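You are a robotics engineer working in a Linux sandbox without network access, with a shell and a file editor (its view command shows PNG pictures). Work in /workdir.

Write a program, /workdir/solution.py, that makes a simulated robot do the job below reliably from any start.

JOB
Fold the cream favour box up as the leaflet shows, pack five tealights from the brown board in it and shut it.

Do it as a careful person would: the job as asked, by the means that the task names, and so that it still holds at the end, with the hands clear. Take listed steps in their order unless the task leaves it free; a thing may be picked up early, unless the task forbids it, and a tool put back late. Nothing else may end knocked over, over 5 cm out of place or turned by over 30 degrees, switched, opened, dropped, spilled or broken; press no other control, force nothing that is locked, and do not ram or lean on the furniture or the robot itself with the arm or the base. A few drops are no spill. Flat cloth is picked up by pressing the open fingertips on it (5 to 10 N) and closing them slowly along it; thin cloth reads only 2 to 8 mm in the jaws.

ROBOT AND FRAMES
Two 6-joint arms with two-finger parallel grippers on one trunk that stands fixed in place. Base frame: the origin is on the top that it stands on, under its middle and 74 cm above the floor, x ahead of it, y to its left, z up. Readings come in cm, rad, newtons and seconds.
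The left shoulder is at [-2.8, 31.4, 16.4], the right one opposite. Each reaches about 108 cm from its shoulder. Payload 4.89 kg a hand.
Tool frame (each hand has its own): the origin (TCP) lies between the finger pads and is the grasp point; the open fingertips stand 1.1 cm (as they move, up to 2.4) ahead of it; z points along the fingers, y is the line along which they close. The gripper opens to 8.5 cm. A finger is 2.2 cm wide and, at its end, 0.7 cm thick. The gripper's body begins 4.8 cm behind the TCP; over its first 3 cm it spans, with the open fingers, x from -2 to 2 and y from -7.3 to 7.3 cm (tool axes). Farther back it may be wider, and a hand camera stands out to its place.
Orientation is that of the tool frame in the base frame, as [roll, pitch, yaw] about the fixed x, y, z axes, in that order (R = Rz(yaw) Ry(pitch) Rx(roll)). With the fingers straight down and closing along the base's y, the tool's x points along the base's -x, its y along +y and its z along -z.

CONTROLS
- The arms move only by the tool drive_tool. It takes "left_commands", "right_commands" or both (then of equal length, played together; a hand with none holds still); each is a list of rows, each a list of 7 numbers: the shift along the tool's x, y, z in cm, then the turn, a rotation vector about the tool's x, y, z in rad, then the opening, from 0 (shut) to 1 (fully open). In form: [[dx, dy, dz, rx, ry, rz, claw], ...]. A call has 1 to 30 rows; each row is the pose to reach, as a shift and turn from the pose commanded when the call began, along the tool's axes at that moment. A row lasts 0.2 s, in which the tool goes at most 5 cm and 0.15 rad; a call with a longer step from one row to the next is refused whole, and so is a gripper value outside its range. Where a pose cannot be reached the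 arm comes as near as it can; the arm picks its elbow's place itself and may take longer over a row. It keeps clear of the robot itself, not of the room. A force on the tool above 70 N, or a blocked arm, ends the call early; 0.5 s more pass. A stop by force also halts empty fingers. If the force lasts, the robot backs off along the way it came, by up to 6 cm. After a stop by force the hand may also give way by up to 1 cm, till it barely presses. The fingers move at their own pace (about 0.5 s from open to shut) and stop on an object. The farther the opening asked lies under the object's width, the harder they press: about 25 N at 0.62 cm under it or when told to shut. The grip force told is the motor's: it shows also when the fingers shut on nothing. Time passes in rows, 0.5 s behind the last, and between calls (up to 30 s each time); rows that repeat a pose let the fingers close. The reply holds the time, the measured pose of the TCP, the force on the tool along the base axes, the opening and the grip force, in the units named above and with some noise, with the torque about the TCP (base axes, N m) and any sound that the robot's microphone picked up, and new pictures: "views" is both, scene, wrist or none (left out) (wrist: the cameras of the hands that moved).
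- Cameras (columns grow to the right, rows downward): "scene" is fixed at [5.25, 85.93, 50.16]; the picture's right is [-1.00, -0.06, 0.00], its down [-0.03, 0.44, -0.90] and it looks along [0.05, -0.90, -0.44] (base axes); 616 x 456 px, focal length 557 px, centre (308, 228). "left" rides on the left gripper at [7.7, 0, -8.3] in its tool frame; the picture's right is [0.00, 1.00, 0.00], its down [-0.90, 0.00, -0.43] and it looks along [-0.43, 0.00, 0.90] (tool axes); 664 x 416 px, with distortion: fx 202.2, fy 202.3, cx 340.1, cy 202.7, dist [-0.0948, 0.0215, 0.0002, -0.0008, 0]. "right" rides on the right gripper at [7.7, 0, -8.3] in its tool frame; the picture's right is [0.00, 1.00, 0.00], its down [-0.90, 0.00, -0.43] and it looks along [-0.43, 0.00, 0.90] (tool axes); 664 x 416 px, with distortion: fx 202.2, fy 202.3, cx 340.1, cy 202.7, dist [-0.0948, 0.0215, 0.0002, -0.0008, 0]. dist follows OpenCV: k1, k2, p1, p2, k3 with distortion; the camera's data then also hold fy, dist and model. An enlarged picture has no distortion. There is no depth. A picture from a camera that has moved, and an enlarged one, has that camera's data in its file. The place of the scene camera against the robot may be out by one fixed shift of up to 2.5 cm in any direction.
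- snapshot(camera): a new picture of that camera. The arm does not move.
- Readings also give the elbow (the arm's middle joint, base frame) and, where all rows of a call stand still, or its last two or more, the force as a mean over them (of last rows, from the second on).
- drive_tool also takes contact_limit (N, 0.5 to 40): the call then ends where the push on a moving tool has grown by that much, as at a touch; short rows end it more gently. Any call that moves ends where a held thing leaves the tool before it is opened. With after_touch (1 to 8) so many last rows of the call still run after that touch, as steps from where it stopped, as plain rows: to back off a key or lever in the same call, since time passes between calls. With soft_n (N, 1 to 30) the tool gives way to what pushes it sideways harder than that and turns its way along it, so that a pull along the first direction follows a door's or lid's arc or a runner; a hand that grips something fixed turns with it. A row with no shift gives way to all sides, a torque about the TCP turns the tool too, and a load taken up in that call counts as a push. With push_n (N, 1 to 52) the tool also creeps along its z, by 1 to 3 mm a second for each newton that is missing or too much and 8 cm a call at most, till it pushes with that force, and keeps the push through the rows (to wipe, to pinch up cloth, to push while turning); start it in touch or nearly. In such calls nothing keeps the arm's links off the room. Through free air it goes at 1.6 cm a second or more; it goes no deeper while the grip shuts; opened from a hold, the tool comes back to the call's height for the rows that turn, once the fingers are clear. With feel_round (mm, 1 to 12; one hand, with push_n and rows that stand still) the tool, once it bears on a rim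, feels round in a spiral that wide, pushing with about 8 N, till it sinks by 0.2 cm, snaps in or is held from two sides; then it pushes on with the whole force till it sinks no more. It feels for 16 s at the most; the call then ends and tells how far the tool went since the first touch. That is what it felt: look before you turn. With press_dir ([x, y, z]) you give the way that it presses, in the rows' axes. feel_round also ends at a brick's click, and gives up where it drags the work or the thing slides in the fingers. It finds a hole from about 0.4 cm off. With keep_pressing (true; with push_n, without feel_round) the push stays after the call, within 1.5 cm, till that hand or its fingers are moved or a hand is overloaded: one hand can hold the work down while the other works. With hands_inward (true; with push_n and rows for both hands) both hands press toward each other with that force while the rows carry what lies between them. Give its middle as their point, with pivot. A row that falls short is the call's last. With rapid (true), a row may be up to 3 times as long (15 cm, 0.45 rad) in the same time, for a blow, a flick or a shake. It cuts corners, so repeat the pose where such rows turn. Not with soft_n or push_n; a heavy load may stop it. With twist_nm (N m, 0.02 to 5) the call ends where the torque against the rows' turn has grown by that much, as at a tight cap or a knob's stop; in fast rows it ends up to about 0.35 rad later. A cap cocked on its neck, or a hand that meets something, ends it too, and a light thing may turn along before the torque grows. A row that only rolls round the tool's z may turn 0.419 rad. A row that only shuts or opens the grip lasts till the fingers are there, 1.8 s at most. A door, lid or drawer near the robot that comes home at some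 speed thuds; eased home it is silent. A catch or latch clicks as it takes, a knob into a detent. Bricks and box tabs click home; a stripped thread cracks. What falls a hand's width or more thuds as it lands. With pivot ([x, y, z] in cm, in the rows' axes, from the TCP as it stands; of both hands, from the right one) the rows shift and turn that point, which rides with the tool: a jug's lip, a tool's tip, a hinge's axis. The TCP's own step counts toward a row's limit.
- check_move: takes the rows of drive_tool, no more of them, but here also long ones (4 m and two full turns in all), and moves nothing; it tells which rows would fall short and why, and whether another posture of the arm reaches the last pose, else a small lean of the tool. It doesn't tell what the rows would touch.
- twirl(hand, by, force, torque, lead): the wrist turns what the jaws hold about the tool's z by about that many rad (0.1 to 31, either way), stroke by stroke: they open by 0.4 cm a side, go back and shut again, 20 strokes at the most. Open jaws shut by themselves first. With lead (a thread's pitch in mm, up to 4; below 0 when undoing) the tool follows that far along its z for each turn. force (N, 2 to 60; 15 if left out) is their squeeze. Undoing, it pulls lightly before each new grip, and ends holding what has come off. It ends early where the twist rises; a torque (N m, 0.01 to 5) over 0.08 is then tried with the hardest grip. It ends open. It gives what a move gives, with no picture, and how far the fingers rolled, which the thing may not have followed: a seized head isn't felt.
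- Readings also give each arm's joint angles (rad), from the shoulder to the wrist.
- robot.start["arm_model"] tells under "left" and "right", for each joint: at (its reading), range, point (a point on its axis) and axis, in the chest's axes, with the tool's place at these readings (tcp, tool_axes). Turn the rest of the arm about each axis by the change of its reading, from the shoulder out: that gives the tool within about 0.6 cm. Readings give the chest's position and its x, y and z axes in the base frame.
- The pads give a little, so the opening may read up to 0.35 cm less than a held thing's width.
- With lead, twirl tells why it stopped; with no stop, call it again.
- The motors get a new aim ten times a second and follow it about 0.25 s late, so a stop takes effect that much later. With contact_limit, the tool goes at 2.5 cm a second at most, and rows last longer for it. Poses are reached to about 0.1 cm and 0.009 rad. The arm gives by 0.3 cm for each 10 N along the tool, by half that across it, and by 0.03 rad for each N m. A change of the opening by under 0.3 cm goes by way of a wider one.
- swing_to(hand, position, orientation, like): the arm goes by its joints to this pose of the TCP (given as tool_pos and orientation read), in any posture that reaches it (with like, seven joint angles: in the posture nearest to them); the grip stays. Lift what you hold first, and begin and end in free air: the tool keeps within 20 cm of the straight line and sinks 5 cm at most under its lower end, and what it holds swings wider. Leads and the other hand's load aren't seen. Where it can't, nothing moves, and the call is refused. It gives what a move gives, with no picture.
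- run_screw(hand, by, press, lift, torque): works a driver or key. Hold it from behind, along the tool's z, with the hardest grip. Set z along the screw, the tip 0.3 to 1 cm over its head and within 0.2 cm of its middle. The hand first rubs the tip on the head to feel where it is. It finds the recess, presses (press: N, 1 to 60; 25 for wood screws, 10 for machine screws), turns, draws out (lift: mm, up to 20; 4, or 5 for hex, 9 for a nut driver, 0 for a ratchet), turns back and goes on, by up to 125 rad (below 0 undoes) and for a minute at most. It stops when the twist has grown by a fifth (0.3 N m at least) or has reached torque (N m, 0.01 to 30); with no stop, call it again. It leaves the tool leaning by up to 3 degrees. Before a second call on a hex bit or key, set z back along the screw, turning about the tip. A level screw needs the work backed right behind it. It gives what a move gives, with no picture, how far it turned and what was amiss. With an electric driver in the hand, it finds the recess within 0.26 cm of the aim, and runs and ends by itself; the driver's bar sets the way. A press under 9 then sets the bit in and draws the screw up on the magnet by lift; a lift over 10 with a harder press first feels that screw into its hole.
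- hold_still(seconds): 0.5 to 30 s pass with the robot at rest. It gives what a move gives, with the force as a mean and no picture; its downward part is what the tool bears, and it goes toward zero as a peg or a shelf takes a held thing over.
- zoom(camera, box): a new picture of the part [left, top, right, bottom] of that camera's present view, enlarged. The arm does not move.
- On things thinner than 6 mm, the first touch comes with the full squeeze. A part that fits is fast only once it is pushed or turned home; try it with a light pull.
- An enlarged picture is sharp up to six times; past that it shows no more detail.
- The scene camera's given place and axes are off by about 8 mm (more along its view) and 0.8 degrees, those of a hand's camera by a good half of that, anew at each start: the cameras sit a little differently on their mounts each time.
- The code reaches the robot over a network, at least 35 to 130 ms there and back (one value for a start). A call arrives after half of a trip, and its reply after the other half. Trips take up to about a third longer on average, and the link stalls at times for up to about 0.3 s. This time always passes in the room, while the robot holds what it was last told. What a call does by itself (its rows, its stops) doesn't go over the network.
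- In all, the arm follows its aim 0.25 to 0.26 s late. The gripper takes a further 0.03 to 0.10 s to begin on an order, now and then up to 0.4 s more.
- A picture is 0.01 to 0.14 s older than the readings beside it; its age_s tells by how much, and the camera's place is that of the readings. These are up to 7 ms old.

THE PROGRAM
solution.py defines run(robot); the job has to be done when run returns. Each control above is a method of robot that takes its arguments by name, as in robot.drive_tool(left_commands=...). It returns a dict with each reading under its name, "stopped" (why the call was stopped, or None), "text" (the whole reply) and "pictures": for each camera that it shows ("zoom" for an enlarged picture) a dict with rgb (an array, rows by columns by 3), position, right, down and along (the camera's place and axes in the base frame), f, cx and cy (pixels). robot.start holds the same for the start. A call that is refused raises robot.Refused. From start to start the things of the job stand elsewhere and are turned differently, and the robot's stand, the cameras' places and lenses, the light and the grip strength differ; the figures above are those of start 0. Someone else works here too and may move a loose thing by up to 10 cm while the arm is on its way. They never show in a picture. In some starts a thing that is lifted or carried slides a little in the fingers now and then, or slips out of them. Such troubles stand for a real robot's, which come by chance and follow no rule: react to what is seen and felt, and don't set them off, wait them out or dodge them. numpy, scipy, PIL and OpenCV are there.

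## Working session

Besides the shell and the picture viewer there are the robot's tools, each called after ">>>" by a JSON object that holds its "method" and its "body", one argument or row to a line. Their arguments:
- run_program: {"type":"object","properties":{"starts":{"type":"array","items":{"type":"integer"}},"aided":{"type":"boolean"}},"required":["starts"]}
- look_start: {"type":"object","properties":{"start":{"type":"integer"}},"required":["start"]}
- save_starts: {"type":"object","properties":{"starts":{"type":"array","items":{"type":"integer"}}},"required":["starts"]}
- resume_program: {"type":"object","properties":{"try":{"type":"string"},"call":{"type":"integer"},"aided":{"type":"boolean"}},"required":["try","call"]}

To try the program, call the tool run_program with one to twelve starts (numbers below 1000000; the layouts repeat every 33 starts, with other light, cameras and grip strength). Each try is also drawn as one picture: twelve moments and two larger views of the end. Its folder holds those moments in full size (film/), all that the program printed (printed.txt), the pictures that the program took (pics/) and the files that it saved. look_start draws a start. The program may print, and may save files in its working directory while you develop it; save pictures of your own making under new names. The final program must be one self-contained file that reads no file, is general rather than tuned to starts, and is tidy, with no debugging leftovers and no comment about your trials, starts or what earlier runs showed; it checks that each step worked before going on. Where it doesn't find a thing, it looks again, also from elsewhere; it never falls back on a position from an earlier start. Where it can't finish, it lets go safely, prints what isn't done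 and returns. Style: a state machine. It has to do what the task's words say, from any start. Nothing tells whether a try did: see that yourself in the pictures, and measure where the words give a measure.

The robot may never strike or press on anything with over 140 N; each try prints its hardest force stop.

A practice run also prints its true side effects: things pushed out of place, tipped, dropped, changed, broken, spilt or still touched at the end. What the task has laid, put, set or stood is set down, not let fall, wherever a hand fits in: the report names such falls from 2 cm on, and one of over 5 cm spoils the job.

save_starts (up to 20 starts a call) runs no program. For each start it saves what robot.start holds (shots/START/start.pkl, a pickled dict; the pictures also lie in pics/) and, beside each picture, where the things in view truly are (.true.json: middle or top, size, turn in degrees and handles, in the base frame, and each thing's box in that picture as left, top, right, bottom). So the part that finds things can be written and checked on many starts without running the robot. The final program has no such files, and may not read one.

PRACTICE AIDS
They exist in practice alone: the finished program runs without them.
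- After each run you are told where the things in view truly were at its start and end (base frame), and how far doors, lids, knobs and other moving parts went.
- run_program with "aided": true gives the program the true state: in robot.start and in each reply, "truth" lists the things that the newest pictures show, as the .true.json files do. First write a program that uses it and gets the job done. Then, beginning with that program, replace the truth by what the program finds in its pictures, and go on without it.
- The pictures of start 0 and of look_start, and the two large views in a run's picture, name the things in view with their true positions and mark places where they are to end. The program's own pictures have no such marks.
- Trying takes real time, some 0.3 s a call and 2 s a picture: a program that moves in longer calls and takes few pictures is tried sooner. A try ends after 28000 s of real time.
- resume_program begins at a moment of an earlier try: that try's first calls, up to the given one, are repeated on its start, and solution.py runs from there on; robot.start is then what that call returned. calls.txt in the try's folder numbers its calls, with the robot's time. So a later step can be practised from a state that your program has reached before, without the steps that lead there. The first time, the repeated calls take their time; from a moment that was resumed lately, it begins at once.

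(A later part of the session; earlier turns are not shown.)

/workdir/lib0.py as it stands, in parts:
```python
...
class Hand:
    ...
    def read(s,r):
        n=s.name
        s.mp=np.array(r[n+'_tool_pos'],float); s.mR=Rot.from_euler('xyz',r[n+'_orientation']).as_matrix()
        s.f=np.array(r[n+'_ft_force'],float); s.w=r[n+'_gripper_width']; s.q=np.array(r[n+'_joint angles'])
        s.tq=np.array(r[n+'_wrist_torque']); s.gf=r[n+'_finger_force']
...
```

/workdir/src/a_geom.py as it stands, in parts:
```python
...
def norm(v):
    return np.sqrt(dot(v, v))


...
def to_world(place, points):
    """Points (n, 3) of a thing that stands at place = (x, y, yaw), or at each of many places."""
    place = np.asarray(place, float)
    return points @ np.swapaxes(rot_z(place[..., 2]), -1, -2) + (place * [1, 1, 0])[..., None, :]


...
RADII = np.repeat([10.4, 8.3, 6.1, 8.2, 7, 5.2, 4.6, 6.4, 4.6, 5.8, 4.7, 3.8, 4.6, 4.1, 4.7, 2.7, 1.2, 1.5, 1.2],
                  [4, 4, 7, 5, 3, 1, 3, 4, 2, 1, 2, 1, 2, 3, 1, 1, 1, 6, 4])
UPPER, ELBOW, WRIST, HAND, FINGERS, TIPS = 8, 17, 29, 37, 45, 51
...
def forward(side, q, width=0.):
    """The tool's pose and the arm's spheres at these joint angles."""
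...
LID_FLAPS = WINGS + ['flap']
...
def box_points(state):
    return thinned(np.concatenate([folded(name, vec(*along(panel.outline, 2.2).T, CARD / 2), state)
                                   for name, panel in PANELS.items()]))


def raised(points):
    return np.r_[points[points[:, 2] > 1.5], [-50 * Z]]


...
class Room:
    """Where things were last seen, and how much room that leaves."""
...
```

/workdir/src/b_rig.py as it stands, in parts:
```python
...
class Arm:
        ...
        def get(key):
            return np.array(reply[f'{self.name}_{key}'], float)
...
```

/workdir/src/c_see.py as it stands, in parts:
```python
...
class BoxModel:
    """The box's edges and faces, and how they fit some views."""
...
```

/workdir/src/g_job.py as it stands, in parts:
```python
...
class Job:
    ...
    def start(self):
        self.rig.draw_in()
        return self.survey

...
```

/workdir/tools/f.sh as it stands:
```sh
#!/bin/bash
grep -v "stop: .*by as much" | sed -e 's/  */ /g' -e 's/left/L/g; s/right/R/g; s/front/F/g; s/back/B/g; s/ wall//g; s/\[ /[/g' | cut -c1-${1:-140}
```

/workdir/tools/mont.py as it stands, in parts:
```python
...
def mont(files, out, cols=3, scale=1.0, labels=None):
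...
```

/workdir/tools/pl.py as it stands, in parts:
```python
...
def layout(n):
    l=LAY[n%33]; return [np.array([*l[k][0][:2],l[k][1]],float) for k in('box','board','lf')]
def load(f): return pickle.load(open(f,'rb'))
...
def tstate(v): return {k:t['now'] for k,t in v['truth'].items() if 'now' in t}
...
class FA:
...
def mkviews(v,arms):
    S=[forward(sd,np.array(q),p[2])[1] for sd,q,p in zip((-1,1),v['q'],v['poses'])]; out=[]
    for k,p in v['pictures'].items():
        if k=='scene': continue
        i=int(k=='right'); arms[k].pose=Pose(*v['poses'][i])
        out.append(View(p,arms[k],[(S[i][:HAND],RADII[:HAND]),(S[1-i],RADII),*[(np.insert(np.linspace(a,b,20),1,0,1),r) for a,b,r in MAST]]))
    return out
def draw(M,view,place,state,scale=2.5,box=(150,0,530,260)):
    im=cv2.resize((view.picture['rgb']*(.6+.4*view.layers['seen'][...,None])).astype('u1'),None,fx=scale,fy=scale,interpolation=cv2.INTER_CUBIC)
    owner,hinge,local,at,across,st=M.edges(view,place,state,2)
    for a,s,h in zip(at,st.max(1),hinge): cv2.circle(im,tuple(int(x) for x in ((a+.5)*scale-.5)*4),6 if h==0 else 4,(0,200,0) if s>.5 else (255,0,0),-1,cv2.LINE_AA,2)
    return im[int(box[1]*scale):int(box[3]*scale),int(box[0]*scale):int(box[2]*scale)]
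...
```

```bash
cd /workdir; head -12 runs/050_start360/log.txt | cut -c1-420; head -8 runs/050_start360/calls.txt | cut -c1-300; ls shots | head -40; ls shots/30; cat tools/dry.py
```

```text
== start [0] t=0 cpu=1 real=0
   stop: stopped in row 15 (right hand): the force on the tool passed its limit at 70 N (the readings are from after the stop); the commanded pose is now the measured one |  [-0.64 -0.02  1.77  1.81  1.44 -1.21]
TROUBLE stopped in row 15 (right hand): the force on the tool passed its limit at 70 N (the readings are from after the stop); the commanded pose is now the measured one
== recover [2] t=5.7 cpu=1 real=6
== survey [2] t=5.7 cpu=1 real=6
  found leaflet [ 36.31  10.23 -96.14] [0.81 0.91]
  found board [ 15.14 -25.38  78.92] [0.73 0.81]
  found box [ 9.11 27.07 -7.54] [0.62 0.86]
  calibrated [ 9.45 26.95 -6.83] [ 0.05  0.43  0.11 -0.29  0.62 -0.13] [ 0.19 -0.08 -0.02 -0.03 -0.1   0.4 ] [0.45 0.57 0.46 0.38 0.71 0.51 0.7  0.61]
== inspect [22] t=53.6 cpu=7 real=81
[25] t=62.2 cpu=7 real=92 v1 left [ 9.43 26.98 -6.75] e=[ 0.03 -0.02  0.25] q=0.56 
== fold_side [25] t=62.2 cpu=7 real=92
1 1.4 s drive_tool
2 5.7 s drive_tool
3 8.3 s drive_tool
4 12.1 s drive_tool
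5 12.2 s snapshot
6 12.4 s snapshot
7 17.8 s drive_tool
8 24.5 s drive_tool
0
1
10
1001
1002
1003
1004
1005
1006
1007
1008
1009
1010
1011
1012
1013
1014
1015
11
110
12
13
14
143
15
16
17
176
18
19
2
20
209
21
22
23
24
25
26
27
pics
start.pkl
"""Kinematic dry run of the whole sequence with perfect perception: dry.py starts..."""
import sys,os,pickle,time,json
os.environ['OMP_NUM_THREADS']='1'
sys.path.insert(0,'/workdir/tools'); os.chdir('/workdir')
LAY=pickle.load(open('tmp/layouts.pkl','rb'))
LOG='/workdir/tmp/dry%s.txt'%os.environ.get('TAG',os.getpid())
src=open(os.environ.get('SOL','solution.py')).read().replace("open('log.txt','a')","open(LOG,'w')").replace("print(f'","(f'").replace("print('Not","('Not"); exec(compile(src,'solution.py','exec'))
class Fake:
    class Refused(Exception): pass
    def __init__(s,n):
        s.start=pickle.load(open(f'shots/{n}/start.pkl','rb')); s.r={k:v for k,v in s.start.items() if k not in('pictures','truth')}; s.r['text']='heard: click, click'; s.t=0; s.bad=0
        s.P={h:Arm(h,s.start).pose for h in('left','right')}
    def drive_tool(s,views=None,contact_limit=None,**k):
        stop=None; J=s.job; pack=sys._getframe(3).f_code.co_name in('take','lower','carry','pack_one','put_back') or J.packer.origin is not None
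        for h,side in(('left',-1),('right',1)):
            rows=k.get(h+'_commands'); p0=s.P[h]
            if not rows: continue
            prev=p0; ps=[]
            for r in rows:
                P=Pose(p0.p+p0.R@r[:3],p0.R@Rotation.from_rotvec(r[3:6]).as_matrix(),r[6]*8.5)
                assert norm(P.p-prev.p)<=5.001 and norm(turn_between(P.R,prev.R))<=.1501 and 0<=r[6]<=1,(r,len(rows)); prev=P; ps.append(P)
            if contact_limit==4 and not pack: P=shifted(P,.65*Z); stop='as much as was asked'
            q,ok=inverse(side,Pose(*map(np.array,zip(*ps))))
            q0=inverse(side,p0)[0]; jump=abs(np.diff(np.r_[[q0],q],axis=0)).max(); other='left' if side==1 else 'right'
            S=forward(side,q,np.array([x.w for x in ps]))[1]; g=arm_gap(S,forward(-side,inverse(-side,s.P[other])[0],0.)[1]).min(); rg=s.true.arm_gap(S).min()
            if s.t>8 and (joint_room(q).min()<-.12 or jump>.5 or g<.3 or rg<0): s.bad+=1; DEV.log('!!!',h,sys._getframe(3).f_code.co_name,sys._getframe(4).f_code.co_name,'ok',ok.all(),'jump',round(jump,2),'gap',round(g,1),'room',round(rg,1),'qmin',q.min(0),'qmax',q.max(0))
            s.P[h]=P; q=inverse(side,P)[0]
            s.r.update({h+'_tool_pos':P.p,h+'_orientation':Rotation.from_matrix(P.R).as_euler('xyz'),h+'_gripper_width':P.w if not pack or P.w>0 or h!=J.packer.arm.name else 4.1,h+'_joint angles':np.insert(q,2,0),h+'_ft_force':[0,0,35 if P.p[2]<9 else 0]})
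            n=len(rows)
        s.t+=.6+.2*n; return {**s.r,'stopped':stop,'time':s.t}
    def hold_still(s,seconds): s.t+=seconds; return {**s.r,'stopped':None,'time':s.t}
class DryEyes(Eyes):
    def view(s,arm): return None
    def survey(s,x):
        s.overview(0,x); s.overview(90,x); T=s.rig.robot.true; r=s.room
        if r.box is None: r.table,r.box,r.board,r.leaflet,r.lights=T.table,T.box,T.board,T.leaflet,T.lights
    def calibrate(s,views):
        for arm in s.rig.arms:
            yaws=np.arange(0,360,30)
            for _ in range(2):
                pose=s.look_pose([arm],yaws,(22,28,34))[1]
                if pose: s.go_look(arm,pose); yaws=np.degrees(np.arctan2(pose.R[1,0],pose.R[0,0]))+np.arange(-60,61,30)
                else: DEV.log('!!! no calibration view',arm.name); s.rig.robot.bad+=1
    def view_box(s,fav):
        for yaws in ((0,180,20,-20,160,200),(60,90,120,240,270,300)):
            arm,pose=s.look_pose([fav,s.rig.other(fav)],s.room.box[2]+np.array(yaws),(24,29,34))
            if pose:
                s.go_look(arm,pose); s.room.worked=set(); st=s.room.state
                for e in EARS:
                    if st.get(e,0)<0: st[e]=-28
                return
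        raise Trouble('no view')
    def confirm_box(s,*a): pass
    def confirm_room(s,*a): pass
    def find_light(s,arm,e,t): return e
    def packed_lights(s,v): return np.zeros((0,2))
Eyes=DryEyes
DEV.say=lambda *a:0; DEV.extra=lambda r:''
follow=Folder.follow
def f2(self,*a,**k): follow(self,*a,**k); return self.fold.out*15+3*Z
Folder.follow=f2
sb=Folder.shift_box
def sb2(self,*a): self.moves+=1; sb(self,*a)
Folder.shift_box=sb2
insp=Job.inspect
def insp2(self): self.out+=str(self.folder.moves); self.folder.moves=0; return insp(self)
insp2.__name__='inspect'; Job.inspect=insp2
def tr(e):
    import traceback; DEV.log('  in',[f.name for f in traceback.extract_tb(e.__traceback__)],*[a.q for a in J.rig.arms])
    J.out+='T'; J.why.append(str(e)[:40]); Dev.trouble(DEV,e)
DEV.trouble=tr; MOST_TROUBLES=3
def one(n):
    global J
    l=LAY[n%33]; fk=Fake(n); J=fk.job=Job(fk); J.out=''; J.why=[]; J.folder.moves=0; t=time.process_time(); T=fk.true=Room(); J.rig.rng=np.random.default_rng(int(os.environ.get('SEED',0)))
    DEV.log('#### start',n)
    T.box,T.board,T.leaflet=(np.array([*l[k][0][:2],l[k][1]],float) for k in('box','board','lf')); T.lights=np.array([[*p[:2],1.9] for p in l['tl']])
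    T.table=np.array([T.leaflet[0]-12.6*np.sign(T.leaflet[0]),0])
    J.run()
    print(n,J.out[1:],'DONE' if J.is_shut() else 'FAILED',*J.why,'bad',fk.bad,'sim',round(fk.t),'cpu',round(time.process_time()-t),flush=True)
if __name__=='__main__':
    for n in map(int,sys.argv[1:]): one(n)
```

```bash
cd /workdir; for s in 330 346 357 352; do echo "#### $s"; grep -v "stop: .*by as much" runs/050_start$s/log.txt | grep -v "^  at " | grep -B5 TROUBLE | tools/f.sh 260; done
```

```text
#### 330
== shut_lid [494] t=1109.0 cpu=100 real=1796
 plan lid 2.3 -1 [1.86 -4.77 -21.88 1.48 2.07 -6.7 0.23 -0.53 81.47]
 confirm v72 d=[-0.04 -0.07 0.17] q=0.88 e=[0.04 0.07 0.24]
 touch -0.1265750231830347 [-0.3 -0.1 0.7]
 confirm v73 d=[0.52 0.22 0.39] q=0.29 e=[-0.34 -0.21 6.63] BADPOSE
TROUBLE the box has moved
#### 346
 [41] stroke 1 f [11.3 4.5 3.9] w 0.02 z 3.3 hf 37.9 
 [43] preload f [11.3 -0.2 2.2] w 0.02 z 0.54 hf 38.0 
 [44] stroke 2 f [6.6 2.4 3.8] w 0.02 z 3.42 hf 37.8 
 [46] over f [3.8 -1.7 7.4] w 0.02 z 2.39 hf 37.5 
== inspect [48] t=121.6 cpu=11 real=182
TROUBLE no free way for the R arm
--
 packed [[-4.9, -2.6], [1.3, -2.2]] 0 3
== pack [388] t=898.8 cpu=79 real=1433
 plan tealight 2.2 -1 [2. -48.03 -13.03 0.58]
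 light d [0.06 -0.04 -0. ] e [0.1 0.09 -0. ]
 light d [nan nan nan] e [nan nan nan]
TROUBLE a tealight has moved
#### 357
== start [0] t=0 cpu=1 real=0
== survey [3] t=4.3 cpu=1 real=5
 found leaflet [69.29 -45.26 151.77] [0.06 0.92]
TROUBLE the leaflet is not in sight
--
 confirm v22 d=[0.04 -0.05 -0.13] q=0.64 e=[-0.02 -0.04 -0.01]
 [176] gripped f [-0.6 -0.1 0.4] w 0.31 z 3.34 hf 33.9 
 [179] ear over f [2.7 5.7 2.1] w 0.29 z 3.36 hf 33.5 
 note: R hand out of reach, approached as far as the arm can: row 3 (row 3: the arm would meet the other arm; short by 1.1 cm and 0.0 rad)
 stop: a pose was out of reach | R hand out of reach, approached as far as the arm can: row 3 (row 3: the arm would meet the other arm; short by 1.1 cm and 0.0 rad) [0.53 0.11 2.36 1.85 1.77 -0.46] [1.31 0.32 1.77 2.09 1.78 -1.55]
TROUBLE a pose was out of reach
--
 packed [[-2.7, -2.0]] 0 4
== pack [379] t=889.1 cpu=87 real=1436
 plan tealight 2.6 1 [3.83 -66.81 -0.76 1.88]
 light d [-0. -0.07 -0. ] e [-0.03 0.08 -0. ]
 light d [-0.5 -1.96 -0. ] e [0.47 1.12 -0. ]
TROUBLE a tealight has moved
#### 352
 still board 0.74 0.86
 packed [[-4.3, -3.3], [1.7, 0.8], [6.0, -3.4], [1.6, -3.4], [-4.5, 1.2]] 0 0
== fold_lid_flap [494] t=1126.3 cpu=103 real=1847
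 plan L wing 2.0 -1 [19.3 -2.4 4.8 2. 0.44 15.41 0.47 -0.25 -165.99]
 confirm v72 d=[0.04 -0.07 0.14] q=0.42 e=[0.12 -0.04 -0.13]
TROUBLE the card is not at the expected height
--
[513] t=1175.9 cpu=109 real=1921 v73 L [15.75 -2.52 -343.79] e=[0.15 -0.32 0.21] q=0.45 B=-0/32!!
 packed [[-4.2, -2.9], [1.7, 1.3], [6.0, -3.0], [1.6, -3.0], [-4.5, 1.6]] 0 0
== fold_lid_flap [513] t=1175.9 cpu=109 real=1921
 plan L wing 1.4 -1 [19.07 -2.57 7.28 1.4 1.96 14.45 0.6 0.19 -152.57]
 confirm v74 d=[0.08 -0.11 1.22] q=0.33 e=[0.23 -0.43 1.43] BADPOSE
TROUBLE the card is not at the expected height
```

```bash
cd /workdir; sed -n '/== raise_back/,$p' runs/050_start352/log.txt | grep -v "^  at \|still\|found" | tools/f.sh 230 | head -90; echo; sed -n '/== raise_back/,$p' runs/050_start330/log.txt | grep -v "^  at \|still\|found" | tools/f.sh 200 | head -50
```

```text
== raise_B [429] t=955.5 cpu=70 real=1543
 plan B -0.6 -1 
 plan B -2.4 -1 
 shift R 10 [17.56 6.53 -300.66] -> [19.06 20.03 -276.66]
 confirm v62 d=[0.1 -0.06 -0.27] q=0.68 e=[0.06 -0.03 0.07]
[440] t=989.4 cpu=80 real=1596 v63 R [19.09 20.14 -276.79] e=[0.09 -0.06 0.21] q=0.87 top=90/81!!
 plan B 1.8 -1 [0. 0. -25. 0.42 -6.93 -6.7 -0.15 -0.32 -18.93]
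 confirm v64 d=[0.02 -0. 0.32] q=0.80 e=[0.12 -0.06 0.54]
 touch -0.09748328302692832 [0.5 0.2 2.8]
 confirm v65 d=[-0.09 0.1 -0.14] q=0.63 e=[0.02 0.03 -0.6 ]
 [452] gripped f [-0.2 -0.1 -0.4] w 0.34 z 2.07 hf 28.4 
 note: the L upper arm leant on something, up to 57 N
 [454] lifted B f [2.2 1.2 -3.1] w 0.42 z 13.18 hf 1.4 
 note: the L upper arm leant on something, up to 5 N
== inspect [458] t=1027.5 cpu=82 real=1668
[461] t=1033.6 cpu=85 real=1680 v66 L [21.6 19.6 -277.41] e=[-0. 0.1 0.59] q=0.63 B=0/33!! L wing=89
 packed [[6.1, -3.5], [-4.2, -3.3], [-4.4, 1.2], [1.7, -3.4], [1.8, 0.8]] 1 0
== raise_B [461] t=1033.6 cpu=85 real=1680
 plan B 0.1 -1 [0. 0. -25. 0.28 -5.27 -6.7 -0.52 -0.37 -56.65]
 plan B -7.7 1 
 shift R 15 [21.6 19.6 -277.41] -> [15.6 -1.4 -343.41]
 confirm v67 d=[0.07 -0.1 -0.34] q=1.02 e=[0.07 -0. 0.25]
[472] t=1075.5 cpu=97 real=1747 v68 R [15.62 -1.92 -343.45] e=[0.12 -0.02 -0.45] q=0.66 B=0/32!!
 plan B -1.6 -1 
 plan B 1.9 -1 [0. 0. -7.4 1.12 -4.45 -6.7 0.02 -0.32 -32.63]
 confirm v69 d=[-0.06 0.04 -0.27] q=0.60 e=[0.06 0.02 -0.72]
 touch -0.12381631660350112 [-0.4 0.6 2.5]
 confirm v70 d=[0.04 0.02 0.53] q=0.51 e=[0.1 0.03 -0.19]
 [485] gripped f [-1.1 -0.4 -0.3] w 0.34 z 2.18 hf 25.3 
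 [487] lifted B f [1.4 6.8 9. ] w 0.3 z 12.85 hf 26.1 
== inspect [491] t=1118.0 cpu=98 real=1832
[494] t=1126.3 cpu=103 real=1847 v71 L [15.58 -1.87 -343.27] e=[0.08 0.03 -0.27] q=0.68 B=4/41!! flap=70 L wing=74
 packed [[-4.3, -3.3], [1.7, 0.8], [6.0, -3.4], [1.6, -3.4], [-4.5, 1.2]] 0 0
== fold_lid_flap [494] t=1126.3 cpu=103 real=1847
 plan L wing 2.0 -1 [19.3 -2.4 4.8 2. 0.44 15.41 0.47 -0.25 -165.99]
 confirm v72 d=[0.04 -0.07 0.14] q=0.42 e=[0.12 -0.04 -0.13]
TROUBLE the card is not at the expected height
== recover [500] t=1145.8 cpu=103 real=1872
== survey [502] t=1149.3 cpu=103 real=1878
== inspect [511] t=1168.0 cpu=108 real=1911
[513] t=1175.9 cpu=109 real=1921 v73 L [15.75 -2.52 -343.79] e=[0.15 -0.32 0.21] q=0.45 B=-0/32!!
 packed [[-4.2, -2.9], [1.7, 1.3], [6.0, -3.0], [1.6, -3.0], [-4.5, 1.6]] 0 0
== fold_lid_flap [513] t=1175.9 cpu=109 real=1921
 plan L wing 1.4 -1 [19.07 -2.57 7.28 1.4 1.96 14.45 0.6 0.19 -152.57]
 confirm v74 d=[0.08 -0.11 1.22] q=0.33 e=[0.23 -0.43 1.43] BADPOSE
TROUBLE the card is not at the expected height
== recover [518] t=1187.8 cpu=109 real=1935
== survey [520] t=1191.2 cpu=109 real=1940
== inspect [529] t=1213.7 cpu=116 real=1977
[531] t=1223.2 cpu=116 real=1986 v75 L [15.69 -2.46 -345.1 ] e=[0.09 0.04 -0.1 ] q=0.64 B=0/31!!
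 packed [[-4.2, -3.3], [6.0, -3.4], [1.7, 0.9], [1.6, -3.4], [-4.5, 1.2]] 0 0
== fold_lid_flap [531] t=1223.2 cpu=116 real=1986
 plan L wing 1.6 -1 [19.99 -4.48 11.77 1.4 4.09 21.42 0.38 -0.25 -180. ]
 confirm v76 d=[-0. -0.15 -0.04] q=0.47 e=[0.09 -0.12 -0.15]
 touch 0.4766784706326874 [-0.3 1.1 0.6]
 confirm v77 d=[0.36 -0.48 0.34] q=0.44 e=[0.15 0.3 0.2 ]
 [546] over f [0.3 0. 1.8] w 0.01 z 1.4 hf 20.9 
== inspect [548] t=1269.4 cpu=118 real=2057
[552] t=1284.8 cpu=121 real=2076 v78 L [15.98 -3.26 -345.01] e=[0.08 0.14 -0.01] q=0.89 B=0/11!! lid=0 L wing=97
 packed [[-4.2, -3.2], [6.1, -3.5], [1.7, 0.8], [1.7, -3.4], [-4.5, 1.2]] 0 0
== shut_lid [552] t=1284.8 cpu=121 real=2076
 plan lid -20 0 
 shift L 9 [15.98 -3.26 -345.01] -> [17.48 5.74 -309.01]
 confirm v79 d=[0.01 -0.08 -0.06] q=0.73 e=[0.09 0.07 -0.07]
[561] t=1311.4 cpu=126 real=2119 v80 L [17.45 5.7 -308.96] e=[0.05 0.1 0.04] q=0.58 
 plan lid 2.2 -1 [-1.14 -5.61 12.36 1.69 -1.75 -6.7 -0.46 -0.48 85.86]
 confirm v81 d=[0.12 -0.18 -0.26] q=0.61 e=[0.17 -0.08 -0.22]
 touch -0.4229002020844088 [0.9 1.1 1. ]
 confirm v82 d=[0.01 0.05 -0.4 ] q=0.51 e=[0.18 -0.03 -0.62]
 [574] lid 44 f [0.4 0.2 -0.4] w 0.01 z 12.44 hf 29.8 
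 [577] lid free f [-0.2 0.7 0.2] w 0.01 z 12.43 hf 0.2 
 [578] lid 56 f [0.1 0.7 -0.4] w 0.01 z 10.77 hf 0.1 
 [579] lid bent f [0.2 0.8 0. ] w 0.01 z 10.78 hf 0.3 
 [581] lid guided 62 f [0.1 0.8 1. ] w 0.01 z 9.86 hf -0.3 
 [582] lid guided 68 f [0.1 0.1 0. ] w 0.01 z 8.97 hf -0.2 
 [583] lid guided 74 f [0.3 -0.2 0.2] w 0.01 z 7.97 hf -0.7 
 [584] lid alone f [-1.1 -0. -0.2] w 0.01 z 7.99 hf 0.1 
 [586] lid 82 f [-0.6 0.1 0.9] w 0.01 z 6.57 hf -0.4 
 [587] lid 88 f [-0.2 -0.3 0. ] w 0.01 z 5.5 hf 0.4 
 [588] lid 91 f [0. 0. 0.] w 0.01 z 5.07 hf -0.5 
== settle [591] t=1362.8 cpu=128 real=2214
== inspect [592] t=1383.4 cpu=128 real=2234
[594] t=1386.7 cpu=131 real=2244 v87 L [17.38 5.76 -309.06] e=[-0.02 0.06 -0.06] q=0.62 B=29 lid=-23 flap=77
 packed [[-4.2, -3.2], [6.1, -3.5], [-4.4, 1.3], [1.7, -3.4], [1.8, 0.8]] 0 0
== shut_lid [594] t=1386.7 cpu=131 real=2244
 plan lid 1.8 -1 [-2. -2. 9.7 1.89 -4.29 -6.7 -0.12 -0.49 86.8 ]
 confirm v88 d=[0.14 -0.16 -0.31] q=0.65 e=[0.12 -0.1 -0.37]
 touch -0.0998870260298863 [0.4 0.1 1.7]
 confirm v89 d=[0.03 0.09 0.06] q=0.60 e=[0.15 -0.01 -0.31]
 [608] lid 44 f [0.7 -0.6 0. ] w 0.01 z 12.24 hf 26.6 lid=46.2 flap=76.9 

== raise_B [453] t=1006.7 cpu=83 real=1612
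 plan B 1.3 1 [0. 0. 7.85 0.78 5.7 -6.7 -0.05 -0.38 95.94]
 plan B -5.6 1 
 shift L 18 [22.75 25.26 -222.03] -> [18.25 4.26 -324.03]
 confirm v65 d=[-0.01 0.16 -0.05] q=0.60 e=[-0.16 0.13 -0.07]
[463] t=1038.0 cpu=91 real=1670 v66 L [18.24 4.38 -323.6 ] e=[-0.06 0.18 0.4 ] q=0.55 top=90/80!! inner=90/99!!
 plan B -0.7 -1 
 plan B 1.0 -1 [0. 0. -17.37 1.3 -6.65 -6.7 -0.02 -0.3 -25.81]
 shift L 7 [18.24 4.38 -323.6 ] -> [18.24 4.38 -359.6 ]
 confirm v67 d=[0.17 -0.1 -0.29] q=0.57 e=[0.12 0.08 0.12]
[472] t=1059.0 cpu=96 real=1704 v68 L [18.32 4.19 -359.28] e=[0.02 -0.01 -0.28] q=1.07 top=90/80!! inner=90/99!!
 plan B 0.5 -1 [0. 0. 11.48 0.9 4.08 -6.7 0.25 -0.58 58.27]
 plan B 2.2 -1 [0. 0. -10.58 1.07 -2.81 -6.7 -0.42 -0.46 18.82]
 confirm v69 d=[0.07 0.25 0.07] q=0.78 e=[0.09 0.24 -0.21]
 touch -0.018321300424379627 [-0.2 0.1 1.2]
 confirm v70 d=[0.01 -0.13 -0.21] q=0.73 e=[0.1 0.1 -0.42]
 [485] gripped f [2.7 1.2 0.2] w 0.29 z 2.2 hf 25.7 
 [487] lifted B f [1.3 1.3 -1.5] w 0.29 z 12.56 hf 26.2 
== inspect [491] t=1101.3 cpu=98 real=1785
[494] t=1109.0 cpu=100 real=1796 v71 L [18.38 4.44 -358.93] e=[0.08 0.14 0.07] q=0.98 B=27/28
 packed [[-4.4, -2.3], [1.4, -2.7], [4.9, 0.1], [-4.7, 2.5], [1.4, 2.4]] 0 0
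== shut_lid [494] t=1109.0 cpu=100 real=1796
 plan lid 2.3 -1 [1.86 -4.77 -21.88 1.48 2.07 -6.7 0.23 -0.53 81.47]
 confirm v72 d=[-0.04 -0.07 0.17] q=0.88 e=[0.04 0.07 0.24]
 touch -0.1265750231830347 [-0.3 -0.1 0.7]
 confirm v73 d=[0.52 0.22 0.39] q=0.29 e=[-0.34 -0.21 6.63] BADPOSE
TROUBLE the box has moved
== recover [503] t=1123.3 cpu=101 real=1825
== survey [505] t=1126.5 cpu=101 real=1828
== inspect [513] t=1140.5 cpu=107 real=1858
[515] t=1149.4 cpu=107 real=1867 v74 L [19.75 4.87 -371.13] e=[0.05 -0.03 -0.13] q=1.04 
 packed [[-4.5, -2.3], [-4.8, 2.5], [1.4, -2.6], [4.9, 0.2], [1.3, 2.4]] 0 0
== shut_lid [515] t=1149.4 cpu=107 real=1867
 plan lid 2.3 -1 [-0.49 -2.58 -10.04 1.83 -0.89 -6.7 0.32 -0.58 85.2 ]
 confirm v75 d=[0.07 0.15 0.25] q=0.81 e=[0.12 0.12 0.12]
 touch -0.11605480835588167 [-0.4 0. 2.7]
 confirm v76 d=[0.05 0.1 -0.34] q=0.67 e=[0.07 0.22 -0.22]
 [528] lid 44 f [0.1 -0.4 1.1] w 0.0 z 12.08 hf 31.9 lid=43.8 flap=76.4 
 [531] lid free f [1.3 -0.9 0.5] w 0.0 z 12.07 hf 0.4 
 [532] lid 56 f [0.9 1.3 1. ] w 0.0 z 10.49 hf 1.1 
 [533] lid bent f [1.6 -0.2 1.2] w 0.0 z 10.5 hf 1.1 flap=118.8 lid=60.0 
 [535] lid guided 62 f [2.1 -0.8 0.3] w 0.0 z 9.6 hf -1.1 
 [536] lid guided 68 f [0.8 -0.1 2. ] w 0.0 z 8.63 hf 0.0 
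 [537] lid guided 74 f [2.7 -0.8 4.7] w 0.0 z 7.63 hf 0.1 
 [538] lid alone f [0.2 -1. 2.4] w 0.0 z 7.55 hf -0.3 lid=80.7 flap=94.7 B=87.3 
 [540] lid 82 f [0.2 1.1 1.7] w 0.0 z 6.32 hf -1.4 
 [541] lid 88 f [1.2 1.8 9.4] w 0.0 z 5.51 hf -0.5 
 [542] lid 91 f [0.1 -0.4 3.9] w 0.0 z 5.54 hf 0.4 lid=93.8 flap=86.2 B=89.3 
== settle [545] t=1203.0 cpu=109 real=1973
== inspect [546] t=1223.6 cpu=109 real=1994
```

```bash
cd /workdir; ls shots/30/pics; python3 -c "
import pickle
s=pickle.load(open('shots/30/start.pkl','rb')); print(s['text'][:900])
"; grep -n "" runs/050_start360/printed.txt | head
```

```text
000_left.json
000_left.png
000_left.true.json
000_right.json
000_right.png
000_right.true.json
000_scene.json
000_scene.png
000_scene.true.json
time: 0.0
left_tool_pos: [47.4, 2.9, 30.7]
left_orientation: [-3.142, 0.0, 3.142]
left_ft_force: [-0.2, 0.0, 0.6]
left_wrist_torque: [0.0, 0.0, -0.03]
left_gripper_width: 8.53
left_finger_force: 0.1
left_joint angles: [0.518, 0.148, 0.0, 1.513, 1.662, 1.571, 0.52]
left_elbow: [11.1, 38.49, 58.48]
right_tool_pos: [40.05, -43.87, 23.65]
right_orientation: [-3.142, 0.0, -3.142]
right_ft_force: [0.9, -0.4, -1.0]
right_wrist_torque: [-0.02, 0.05, 0.0]
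right_gripper_width: 8.52
right_finger_force: 0.0
right_joint angles: [-0.459, -0.415, 0.0, 2.176, 1.763, 1.571, -0.459]
right_elbow: [-9.3, -33.72, 55.44]
chest position: [0.0, -0.01, 16.4]
chest axes: [[1.0, 0.0, 0.0], [0.0, 1.0, 0.0], [0.0, 0.0, 1.0]]
head pan, tilt: [0.131, 1.251]
1:start: stopped in row 15 (right hand): the force on the tool passed its limit at 70 N (the readings are from after the stop); the commanded pose is now the measured one
2:The box is folded, packed and shut.
```

>>> {"method": "save_starts", "body": {
  "starts": [360,352,339,346,357,358,334,331]
}}

```text
shots/360: start.pkl, pics/000_scene.true.json, pics/000_right.true.json, pics/000_left.true.json
shots/352: start.pkl, pics/000_scene.true.json, pics/000_right.true.json, pics/000_left.true.json
shots/339: start.pkl, pics/000_scene.true.json, pics/000_right.true.json, pics/000_left.true.json
shots/346: start.pkl, pics/000_scene.true.json, pics/000_right.true.json, pics/000_left.true.json
shots/357: start.pkl, pics/000_scene.true.json, pics/000_right.true.json, pics/000_left.true.json
shots/358: start.pkl, pics/000_scene.true.json, pics/000_right.true.json, pics/000_left.true.json
shots/334: start.pkl, pics/000_scene.true.json, pics/000_right.true.json, pics/000_left.true.json
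shots/331: start.pkl, pics/000_scene.true.json, pics/000_right.true.json, pics/000_left.true.json
```

```bash
cd /workdir; cat tmp/p1.py; cat tools/reg.py; python3 - <<'E'
exec(open('tools/pl.py').read())
for k in (63,65,66,68,71,73,75,78,80,83,84,85,86,87):
    v=load(f'runs/050_start352/v{k:03d}.pkl'); st=tstate(v); print(k,v['tag'],{n:(st[n],n in v['seen']) for n in ('back wall','lid','flap','left wing','right wing')})
E
```

```text
exec(open('/workdir/tools/pl.py').read())
M=BoxModel(); ims=[]
for f in sys.argv[1:]:
    v=load(f'runs/{f}.pkl'); arms={k:FA(k) for k in('left','right')}
    for k,a in arms.items(): a.camera_error,a.white=v['cams'][k]
    views=mkviews(v,arms); place,state=v['fit']; ts={k:a for k,a in tstate(v).items() if k in PANELS}; tp=tplace(v)
    tp,ts2=M.refine(views,tp,ts,{},(6,3))
    for p,s in((place,state),(tp,ts)):
        e,m=M.support(views,p,s); print(f,round(e.sum(),1),round(m.sum(),1),round(M.quality(views,p,s),2),{n:(round(a,1),round(b,1)) for n,a,b in zip(PANELS,e,m) if n in FRONT+['base','back wall','lid']})
        ims.append(draw(M,views[0],p,s,1.8))
mont(ims,'tmp/m1.png',2,1)
"""reg.py GLOB...: re-read saved views with the present code; prints the ones that differ from the truth"""
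exec(open('/workdir/tools/pl.py').read())
exec(open('/workdir/src/c_eyes.py').read())
class R: pass
M=BoxModel(); n=bad=0; t0=time.process_time(); ALL=os.environ.get('ALL')
for f in sorted(sum((glob.glob(g) for g in sys.argv[1:]),[])):
    v=load(f)
    if v['tag']!='view' or 'before' not in v: continue
    arms={k:FA(k) for k in('left','right')}
    for k,a in arms.items(): a.camera_error,a.white=v['cams'][k]
    views=mkviews(v,arms); E=Eyes.__new__(Eyes); E.room=R(); E.room.state,E.room.worked,E.seen_state=v['state'],v['worked'],v['before']
    _,p,s=M.read(views,v['box'],list(E.guesses()),v['worked'],np.random.default_rng(0)); q=M.quality(views,p,s); n+=1
    if 'box' not in v['seen']: continue
    tr={k:a for k,a in tstate(v).items() if k in v['seen'] and k in PANELS}; e=p-tplace(v); e[2]=(e[2]+180)%360-180
    off={k:(round(s.get(k,0)),round(a)) for k,a in tr.items() if abs(s.get(k,0)-a)>10 and not(k in FRONT and front_closed(s) and tr.get('front wall',90)>85)}
    if off or norm(e*[1,1,.25])>.45 or q<.45 or ALL: bad+=1; print(f[5:-4],e,round(q,2),off,flush=True)
print(n,'views',bad,'odd',round((time.process_time()-t0)/n,2),'s each')
63 view {'back wall': (0.0, True), 'lid': (0.2, False), 'flap': (0.4, False), 'left wing': (96.9, False), 'right wing': (94.6, False)}
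65 confirm {'back wall': (0.0, False), 'lid': (-0.0, True), 'flap': (75.9, True), 'left wing': (96.9, True), 'right wing': (94.6, False)}
66 view {'back wall': (32.8, True), 'lid': (-0.0, False), 'flap': (75.9, False), 'left wing': (96.9, False), 'right wing': (94.6, False)}
68 view {'back wall': (31.8, True), 'lid': (-0.0, False), 'flap': (75.9, False), 'left wing': (96.9, False), 'right wing': (94.6, False)}
71 view {'back wall': (40.9, True), 'lid': (-43.5, False), 'flap': (75.9, False), 'left wing': (96.9, False), 'right wing': (92.2, False)}
73 view {'back wall': (31.5, True), 'lid': (-43.8, False), 'flap': (75.4, False), 'left wing': (90.6, False), 'right wing': (89.6, False)}
75 view {'back wall': (31.4, True), 'lid': (-39.7, False), 'flap': (75.3, False), 'left wing': (90.6, False), 'right wing': (89.6, False)}
78 view {'back wall': (10.7, True), 'lid': (-0.1, False), 'flap': (75.3, False), 'left wing': (90.6, False), 'right wing': (89.6, False)}
80 view {'back wall': (10.7, False), 'lid': (-0.1, False), 'flap': (75.3, False), 'left wing': (90.6, False), 'right wing': (89.6, False)}
83 lid 44 {'back wall': (10.7, False), 'lid': (-20.0, False), 'flap': (75.3, False), 'left wing': (98.2, False), 'right wing': (89.6, False)}
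84 lid bent {'back wall': (10.7, False), 'lid': (-20.0, False), 'flap': (75.3, False), 'left wing': (98.2, False), 'right wing': (89.6, False)}
85 lid alone {'back wall': (10.7, False), 'lid': (-20.0, False), 'flap': (75.3, False), 'left wing': (98.2, False), 'right wing': (89.6, False)}
86 lid 91 {'back wall': (10.7, False), 'lid': (-20.0, False), 'flap': (75.3, False), 'left wing': (98.2, False), 'right wing': (89.6, False)}
87 view {'back wall': (10.7, False), 'lid': (-20.0, False), 'flap': (75.3, False), 'left wing': (98.2, False), 'right wing': (89.6, False)}
```

```bash
cd /workdir; cat tools/mont.py; cat > tmp/p3.py <<'E'
exec(open('/workdir/tools/pl.py').read())
M=BoxModel(); ims=[]
for f in sys.argv[2:]:
    v=load(f'runs/{sys.argv[1]}/v{int(f):03d}.pkl'); arms={k:FA(k) for k in('left','right')}
    for k,a in arms.items(): a.camera_error,a.white=v['cams'][k]
    views=mkviews(v,arms); place,state=v.get('fit',(v['box'],v['state']))
    print(f,{k:round(a) for k,a in state.items() if k in LID_FLAPS+['lid','back wall']})
    for w in views: ims.append(draw(M,w,place,state,1.5,(130,0,550,280)))
mont(ims,'tmp/m1.png',3,1)
E
python3 tmp/p3.py 050_start352 66 68 71 75 78 87
```

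```text
import sys, numpy as np
from PIL import Image, ImageDraw
def mont(files, out, cols=3, scale=1.0, labels=None):
    ims=[Image.open(f).convert('RGB') if isinstance(f,str) else Image.fromarray(f) for f in files]
    w=max(i.width for i in ims); h=max(i.height for i in ims)
    w=int(w*scale);h=int(h*scale)
    rows=(len(ims)+cols-1)//cols
    M=Image.new('RGB',(w*cols,h*rows))
    for k,i in enumerate(ims):
        i=i.resize((int(i.width*scale),int(i.height*scale)),Image.LANCZOS)
        d=ImageDraw.Draw(i); d.text((3,3),labels[k] if labels else (files[k][-40:] if isinstance(files[k],str) else str(k)),fill=(255,255,0))
        M.paste(i,((k%cols)*w,(k//cols)*h))
    M.save(out)
if __name__=='__main__':
    mont(sys.argv[4:],sys.argv[1],int(sys.argv[2]),float(sys.argv[3]))
66 {'left wing': 89, 'right wing': 93, 'flap': 78}
68 {'left wing': 87, 'right wing': 89, 'flap': 79}
71 {'left wing': 74, 'right wing': 86, 'flap': 70, 'back wall': 4}
75 {'left wing': 79, 'right wing': 86, 'flap': 70}
78 {'left wing': 97, 'right wing': 87, 'flap': 74}
87 {'left wing': 98, 'right wing': 88, 'flap': 77, 'back wall': 29, 'lid': -23}
```

View /workdir/tmp/m1.png

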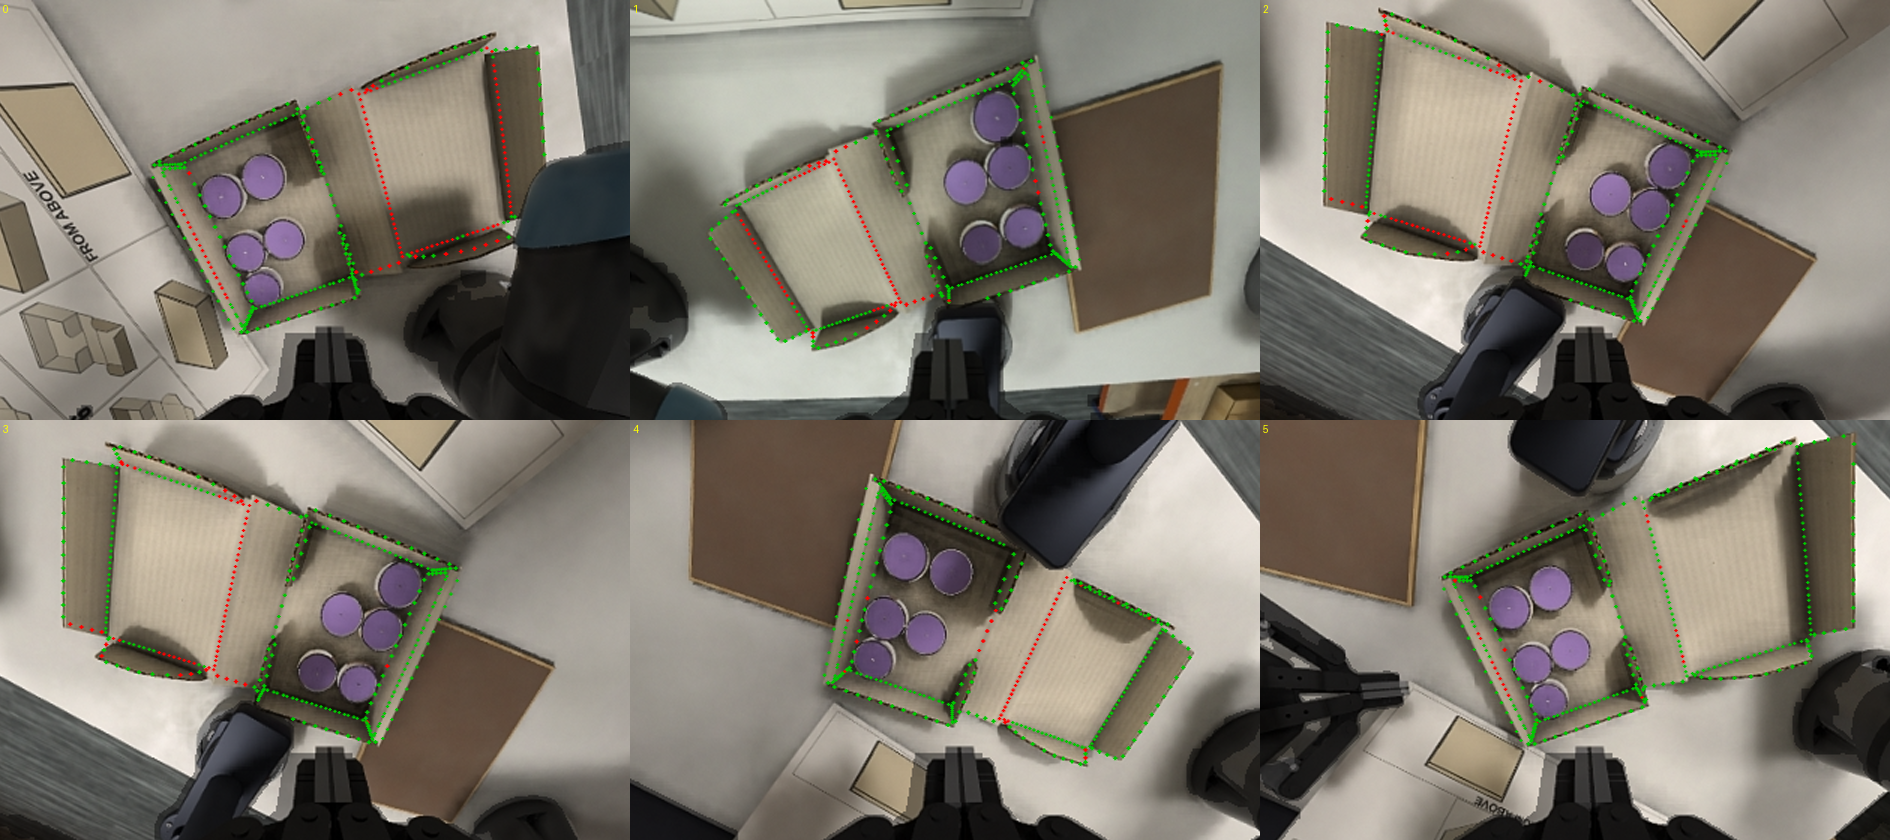

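View /workdir/shots/360/pics/000_scene.png

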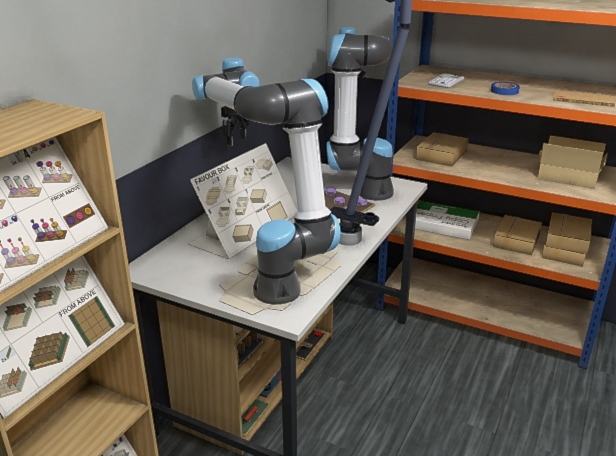

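```bash
cd /workdir; for d in runs/050_* runs/049_*; do echo -n "$(sed -n '/== shut_lid/,$p' $d/log.txt | grep -c ' shift ') "; done; echo; python3 - <<'E'
exec(open('tools/pl.py').read())
for f,box,st in (('050_start330/v073',None,None),('050_start352/v065',None,{'back wall':45})):
    v=load(f'runs/{f}.pkl'); state={**v['state'],**(st or {})}
    B=to_world(v['box'],raised(box_points(state)))
    for sd,q in zip((-1,1),v['q']):
        S=forward(sd,q)[1]; d=(norm(S[:,None]-B[None])-RADII[:,None]).min(1); print(f,sd,q,d[:HAND].argmin(),d[:HAND].min().round(1))
s=load('shots/360/start.pkl'); print(s['text'][:700])
l=layout(30); print(l)
R=Room(); R.box,R.board,R.leaflet=l; R.leaflet=np.array([36.3,10.2,-96]); R.table=np.array([R.leaflet[0]-12.6,0])
P,S=forward(1,np.array([-0.64,-0.02,1.77,1.81,1.44,-1.21])); print(P.p,(S[:,1]-RADII).min(),(S[:,1]-RADII).argmin(),S[(S[:,1]-RADII).argmin()],(S[:,0]+RADII).max())
E
cat shots/360/pics/000_scene.true.json | python3 -c "
import json,sys
for t in json.load(sys.stdin): print(t) if 'box ' not in t['name'] else 0" 2>/dev/null | cut -c1-200 | head -20
```

```text
0 0 1 0 0 1 1 1 1 0 1 1 0 1 0 0 
050_start330/v073 -1 [ 0.03 -0.56  2.51  1.57  1.63 -1.49] 7 -1.2
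050_start330/v073 1 [ 0.56 -0.05  2.52  2.56  1.05 -0.92] 35 21.8
050_start352/v065 -1 [ 1.76 -0.35  2.58  2.32  2.02  1.66] 1 1.7
050_start352/v065 1 [ 0.84  0.35  1.9   2.2   1.23 -0.3 ] 35 21.9
time: 0.0
left_tool_pos: [47.47, -1.51, 30.21]
left_orientation: [3.142, 0.0, 3.142]
left_ft_force: [0.4, -0.4, -0.6]
left_wrist_torque: [0.0, -0.02, -0.01]
left_gripper_width: 8.52
left_finger_force: 0.1
left_joint angles: [0.585, 0.227, 0.0, 1.431, 1.658, 1.571, 0.585]
left_elbow: [13.62, 36.25, 57.54]
right_tool_pos: [39.3, -83.27, 28.51]
right_orientation: [-3.142, 0.0, 3.141]
right_ft_force: [0.3, 0.1, 0.2]
right_wrist_torque: [0.01, -0.03, 0.01]
right_gripper_width: 8.52
right_finger_force: 0.1
right_joint angles: [-1.147, 0.061, 0.0, 1.667, 1.728, 1.571, -1.147]
right_elbow: [7.64, -43.98, 58.62]
chest position: [-0.0, -0.0, 16.43]
chest axes: [[1.0, 0.0, 0.0], [0.0, 1.0, 0.0], [0.0, 
[array([ 9.4, 27. , -7. ]), array([  15.1,  -25. , -103. ]), array([ 37.7,  10.3, -97. ])]
[ 55.3  -58.07  28.55] -71.97031353653043 29 [ 35.48 -65.57  51.9 ] 59.45417759507563
```

View /workdir/shots/360/pics/000_right.png

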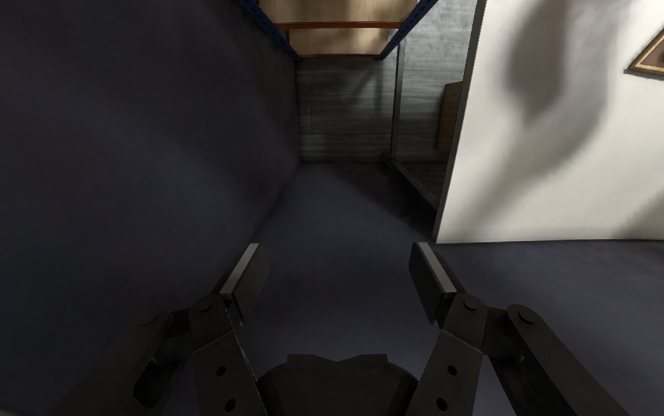

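```bash
cd /workdir; python3 - <<'E'
exec(open('tools/pl.py').read())
rows=[]
for d in sorted(glob.glob('shots/*/start.pkl'),key=lambda f:int(f.split('/')[1])):
    n=int(d.split('/')[1]); s=load(d); lf=layout(n)[2]
    rows.append([n,lf[0]+22.4*np.sign(lf[0]),*s['left_tool_pos'],*s['right_tool_pos'],s['right_joint angles'][0],s['right_joint angles'][1]])
r=np.array(rows); print(len(r)); print(r.min(0),r.max(0))
print(r[r[:,1]<0].round(1))
print(r[(r[:,1]>0)&((r[:,6]<-66)|(r[:,1]-r[:,5]<9)|(r[:,1]-r[:,2]<9))].round(1))
print(np.sort(np.unique(r[:,1].round())))
E
```

```text
81
[  0.   -40.4   31.73 -10.5   23.56  17.56 -95.34  23.33  -1.61  -0.62] [1015.     71.8    61.26   56.1    34.2    59.02    8.61   36.61    0.74    0.36]
[[  14.   -40.4   39.2   51.5   34.2   47.4    0.4   24.6    0.6    0.2]
 [  16.   -40.4   43.9   52.5   26.8   47.5    0.3   27.1    0.6    0.2]
 [  19.   -40.4   61.3   51.5   29.6   47.4    2.6   28.3    0.6    0.2]
 [  20.   -40.4   49.3   48.9   25.8   47.4   -1.2   28.2    0.5    0.2]
 [  21.   -40.4   32.4   45.8   30.8   47.1    5.7   25.8    0.6    0.3]
 [  29.   -40.4   38.5   52.1   34.1   46.8    7.6   27.4    0.7    0.3]
 [  47.   -40.4   48.3   50.3   23.7   46.7    8.6   24.8    0.7    0.4]
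 [  49.   -40.4   35.7   43.3   29.2   47.4    2.1   25.6    0.6    0.3]
 [  52.   -40.4   47.1   50.7   25.9   47.4   -1.7   33.9    0.5    0.2]
 [ 346.   -40.4   47.    56.1   25.8   47.1    5.5   26.5    0.6    0.3]
 [1004.   -40.4   31.7   46.3   25.    38.4    6.2   28.4    0.7    0.2]
 [1006.   -40.4   46.6   51.8   26.4   38.6    4.2   30.2    0.7    0.1]
 [1009.   -40.4   42.1   49.2   33.8   47.4    1.6   25.4    0.6    0.2]
 [1010.   -40.4   42.6   44.8   30.8   55.9   -4.7   26.1    0.4    0.3]
 [1011.   -40.4   42.6   48.7   32.1   47.3    4.    27.     0.6    0.3]]
[[  8.   64.3  56.1   0.7  26.9  39.  -48.7  33.2  -0.6  -0.4]
 [ 28.   59.5  47.4  -3.4  25.3  51.3 -28.2  25.3   0.   -0.1]
 [ 35.   66.2  55.4   9.   30.5  59.  -36.1  29.5  -0.1   0.1]
 [ 44.   70.3  47.1  -6.   28.2  17.6 -95.3  36.6  -1.6   0.1]
 [358.   59.5  47.   -6.8  24.6  51.3 -28.2  24.5   0.   -0.1]
 [360.   60.1  47.5  -1.5  30.2  39.3 -83.3  28.5  -1.1   0.1]]
[-40.  60.  62.  63.  64.  65.  66.  68.  69.  70.  71.  72.]
```

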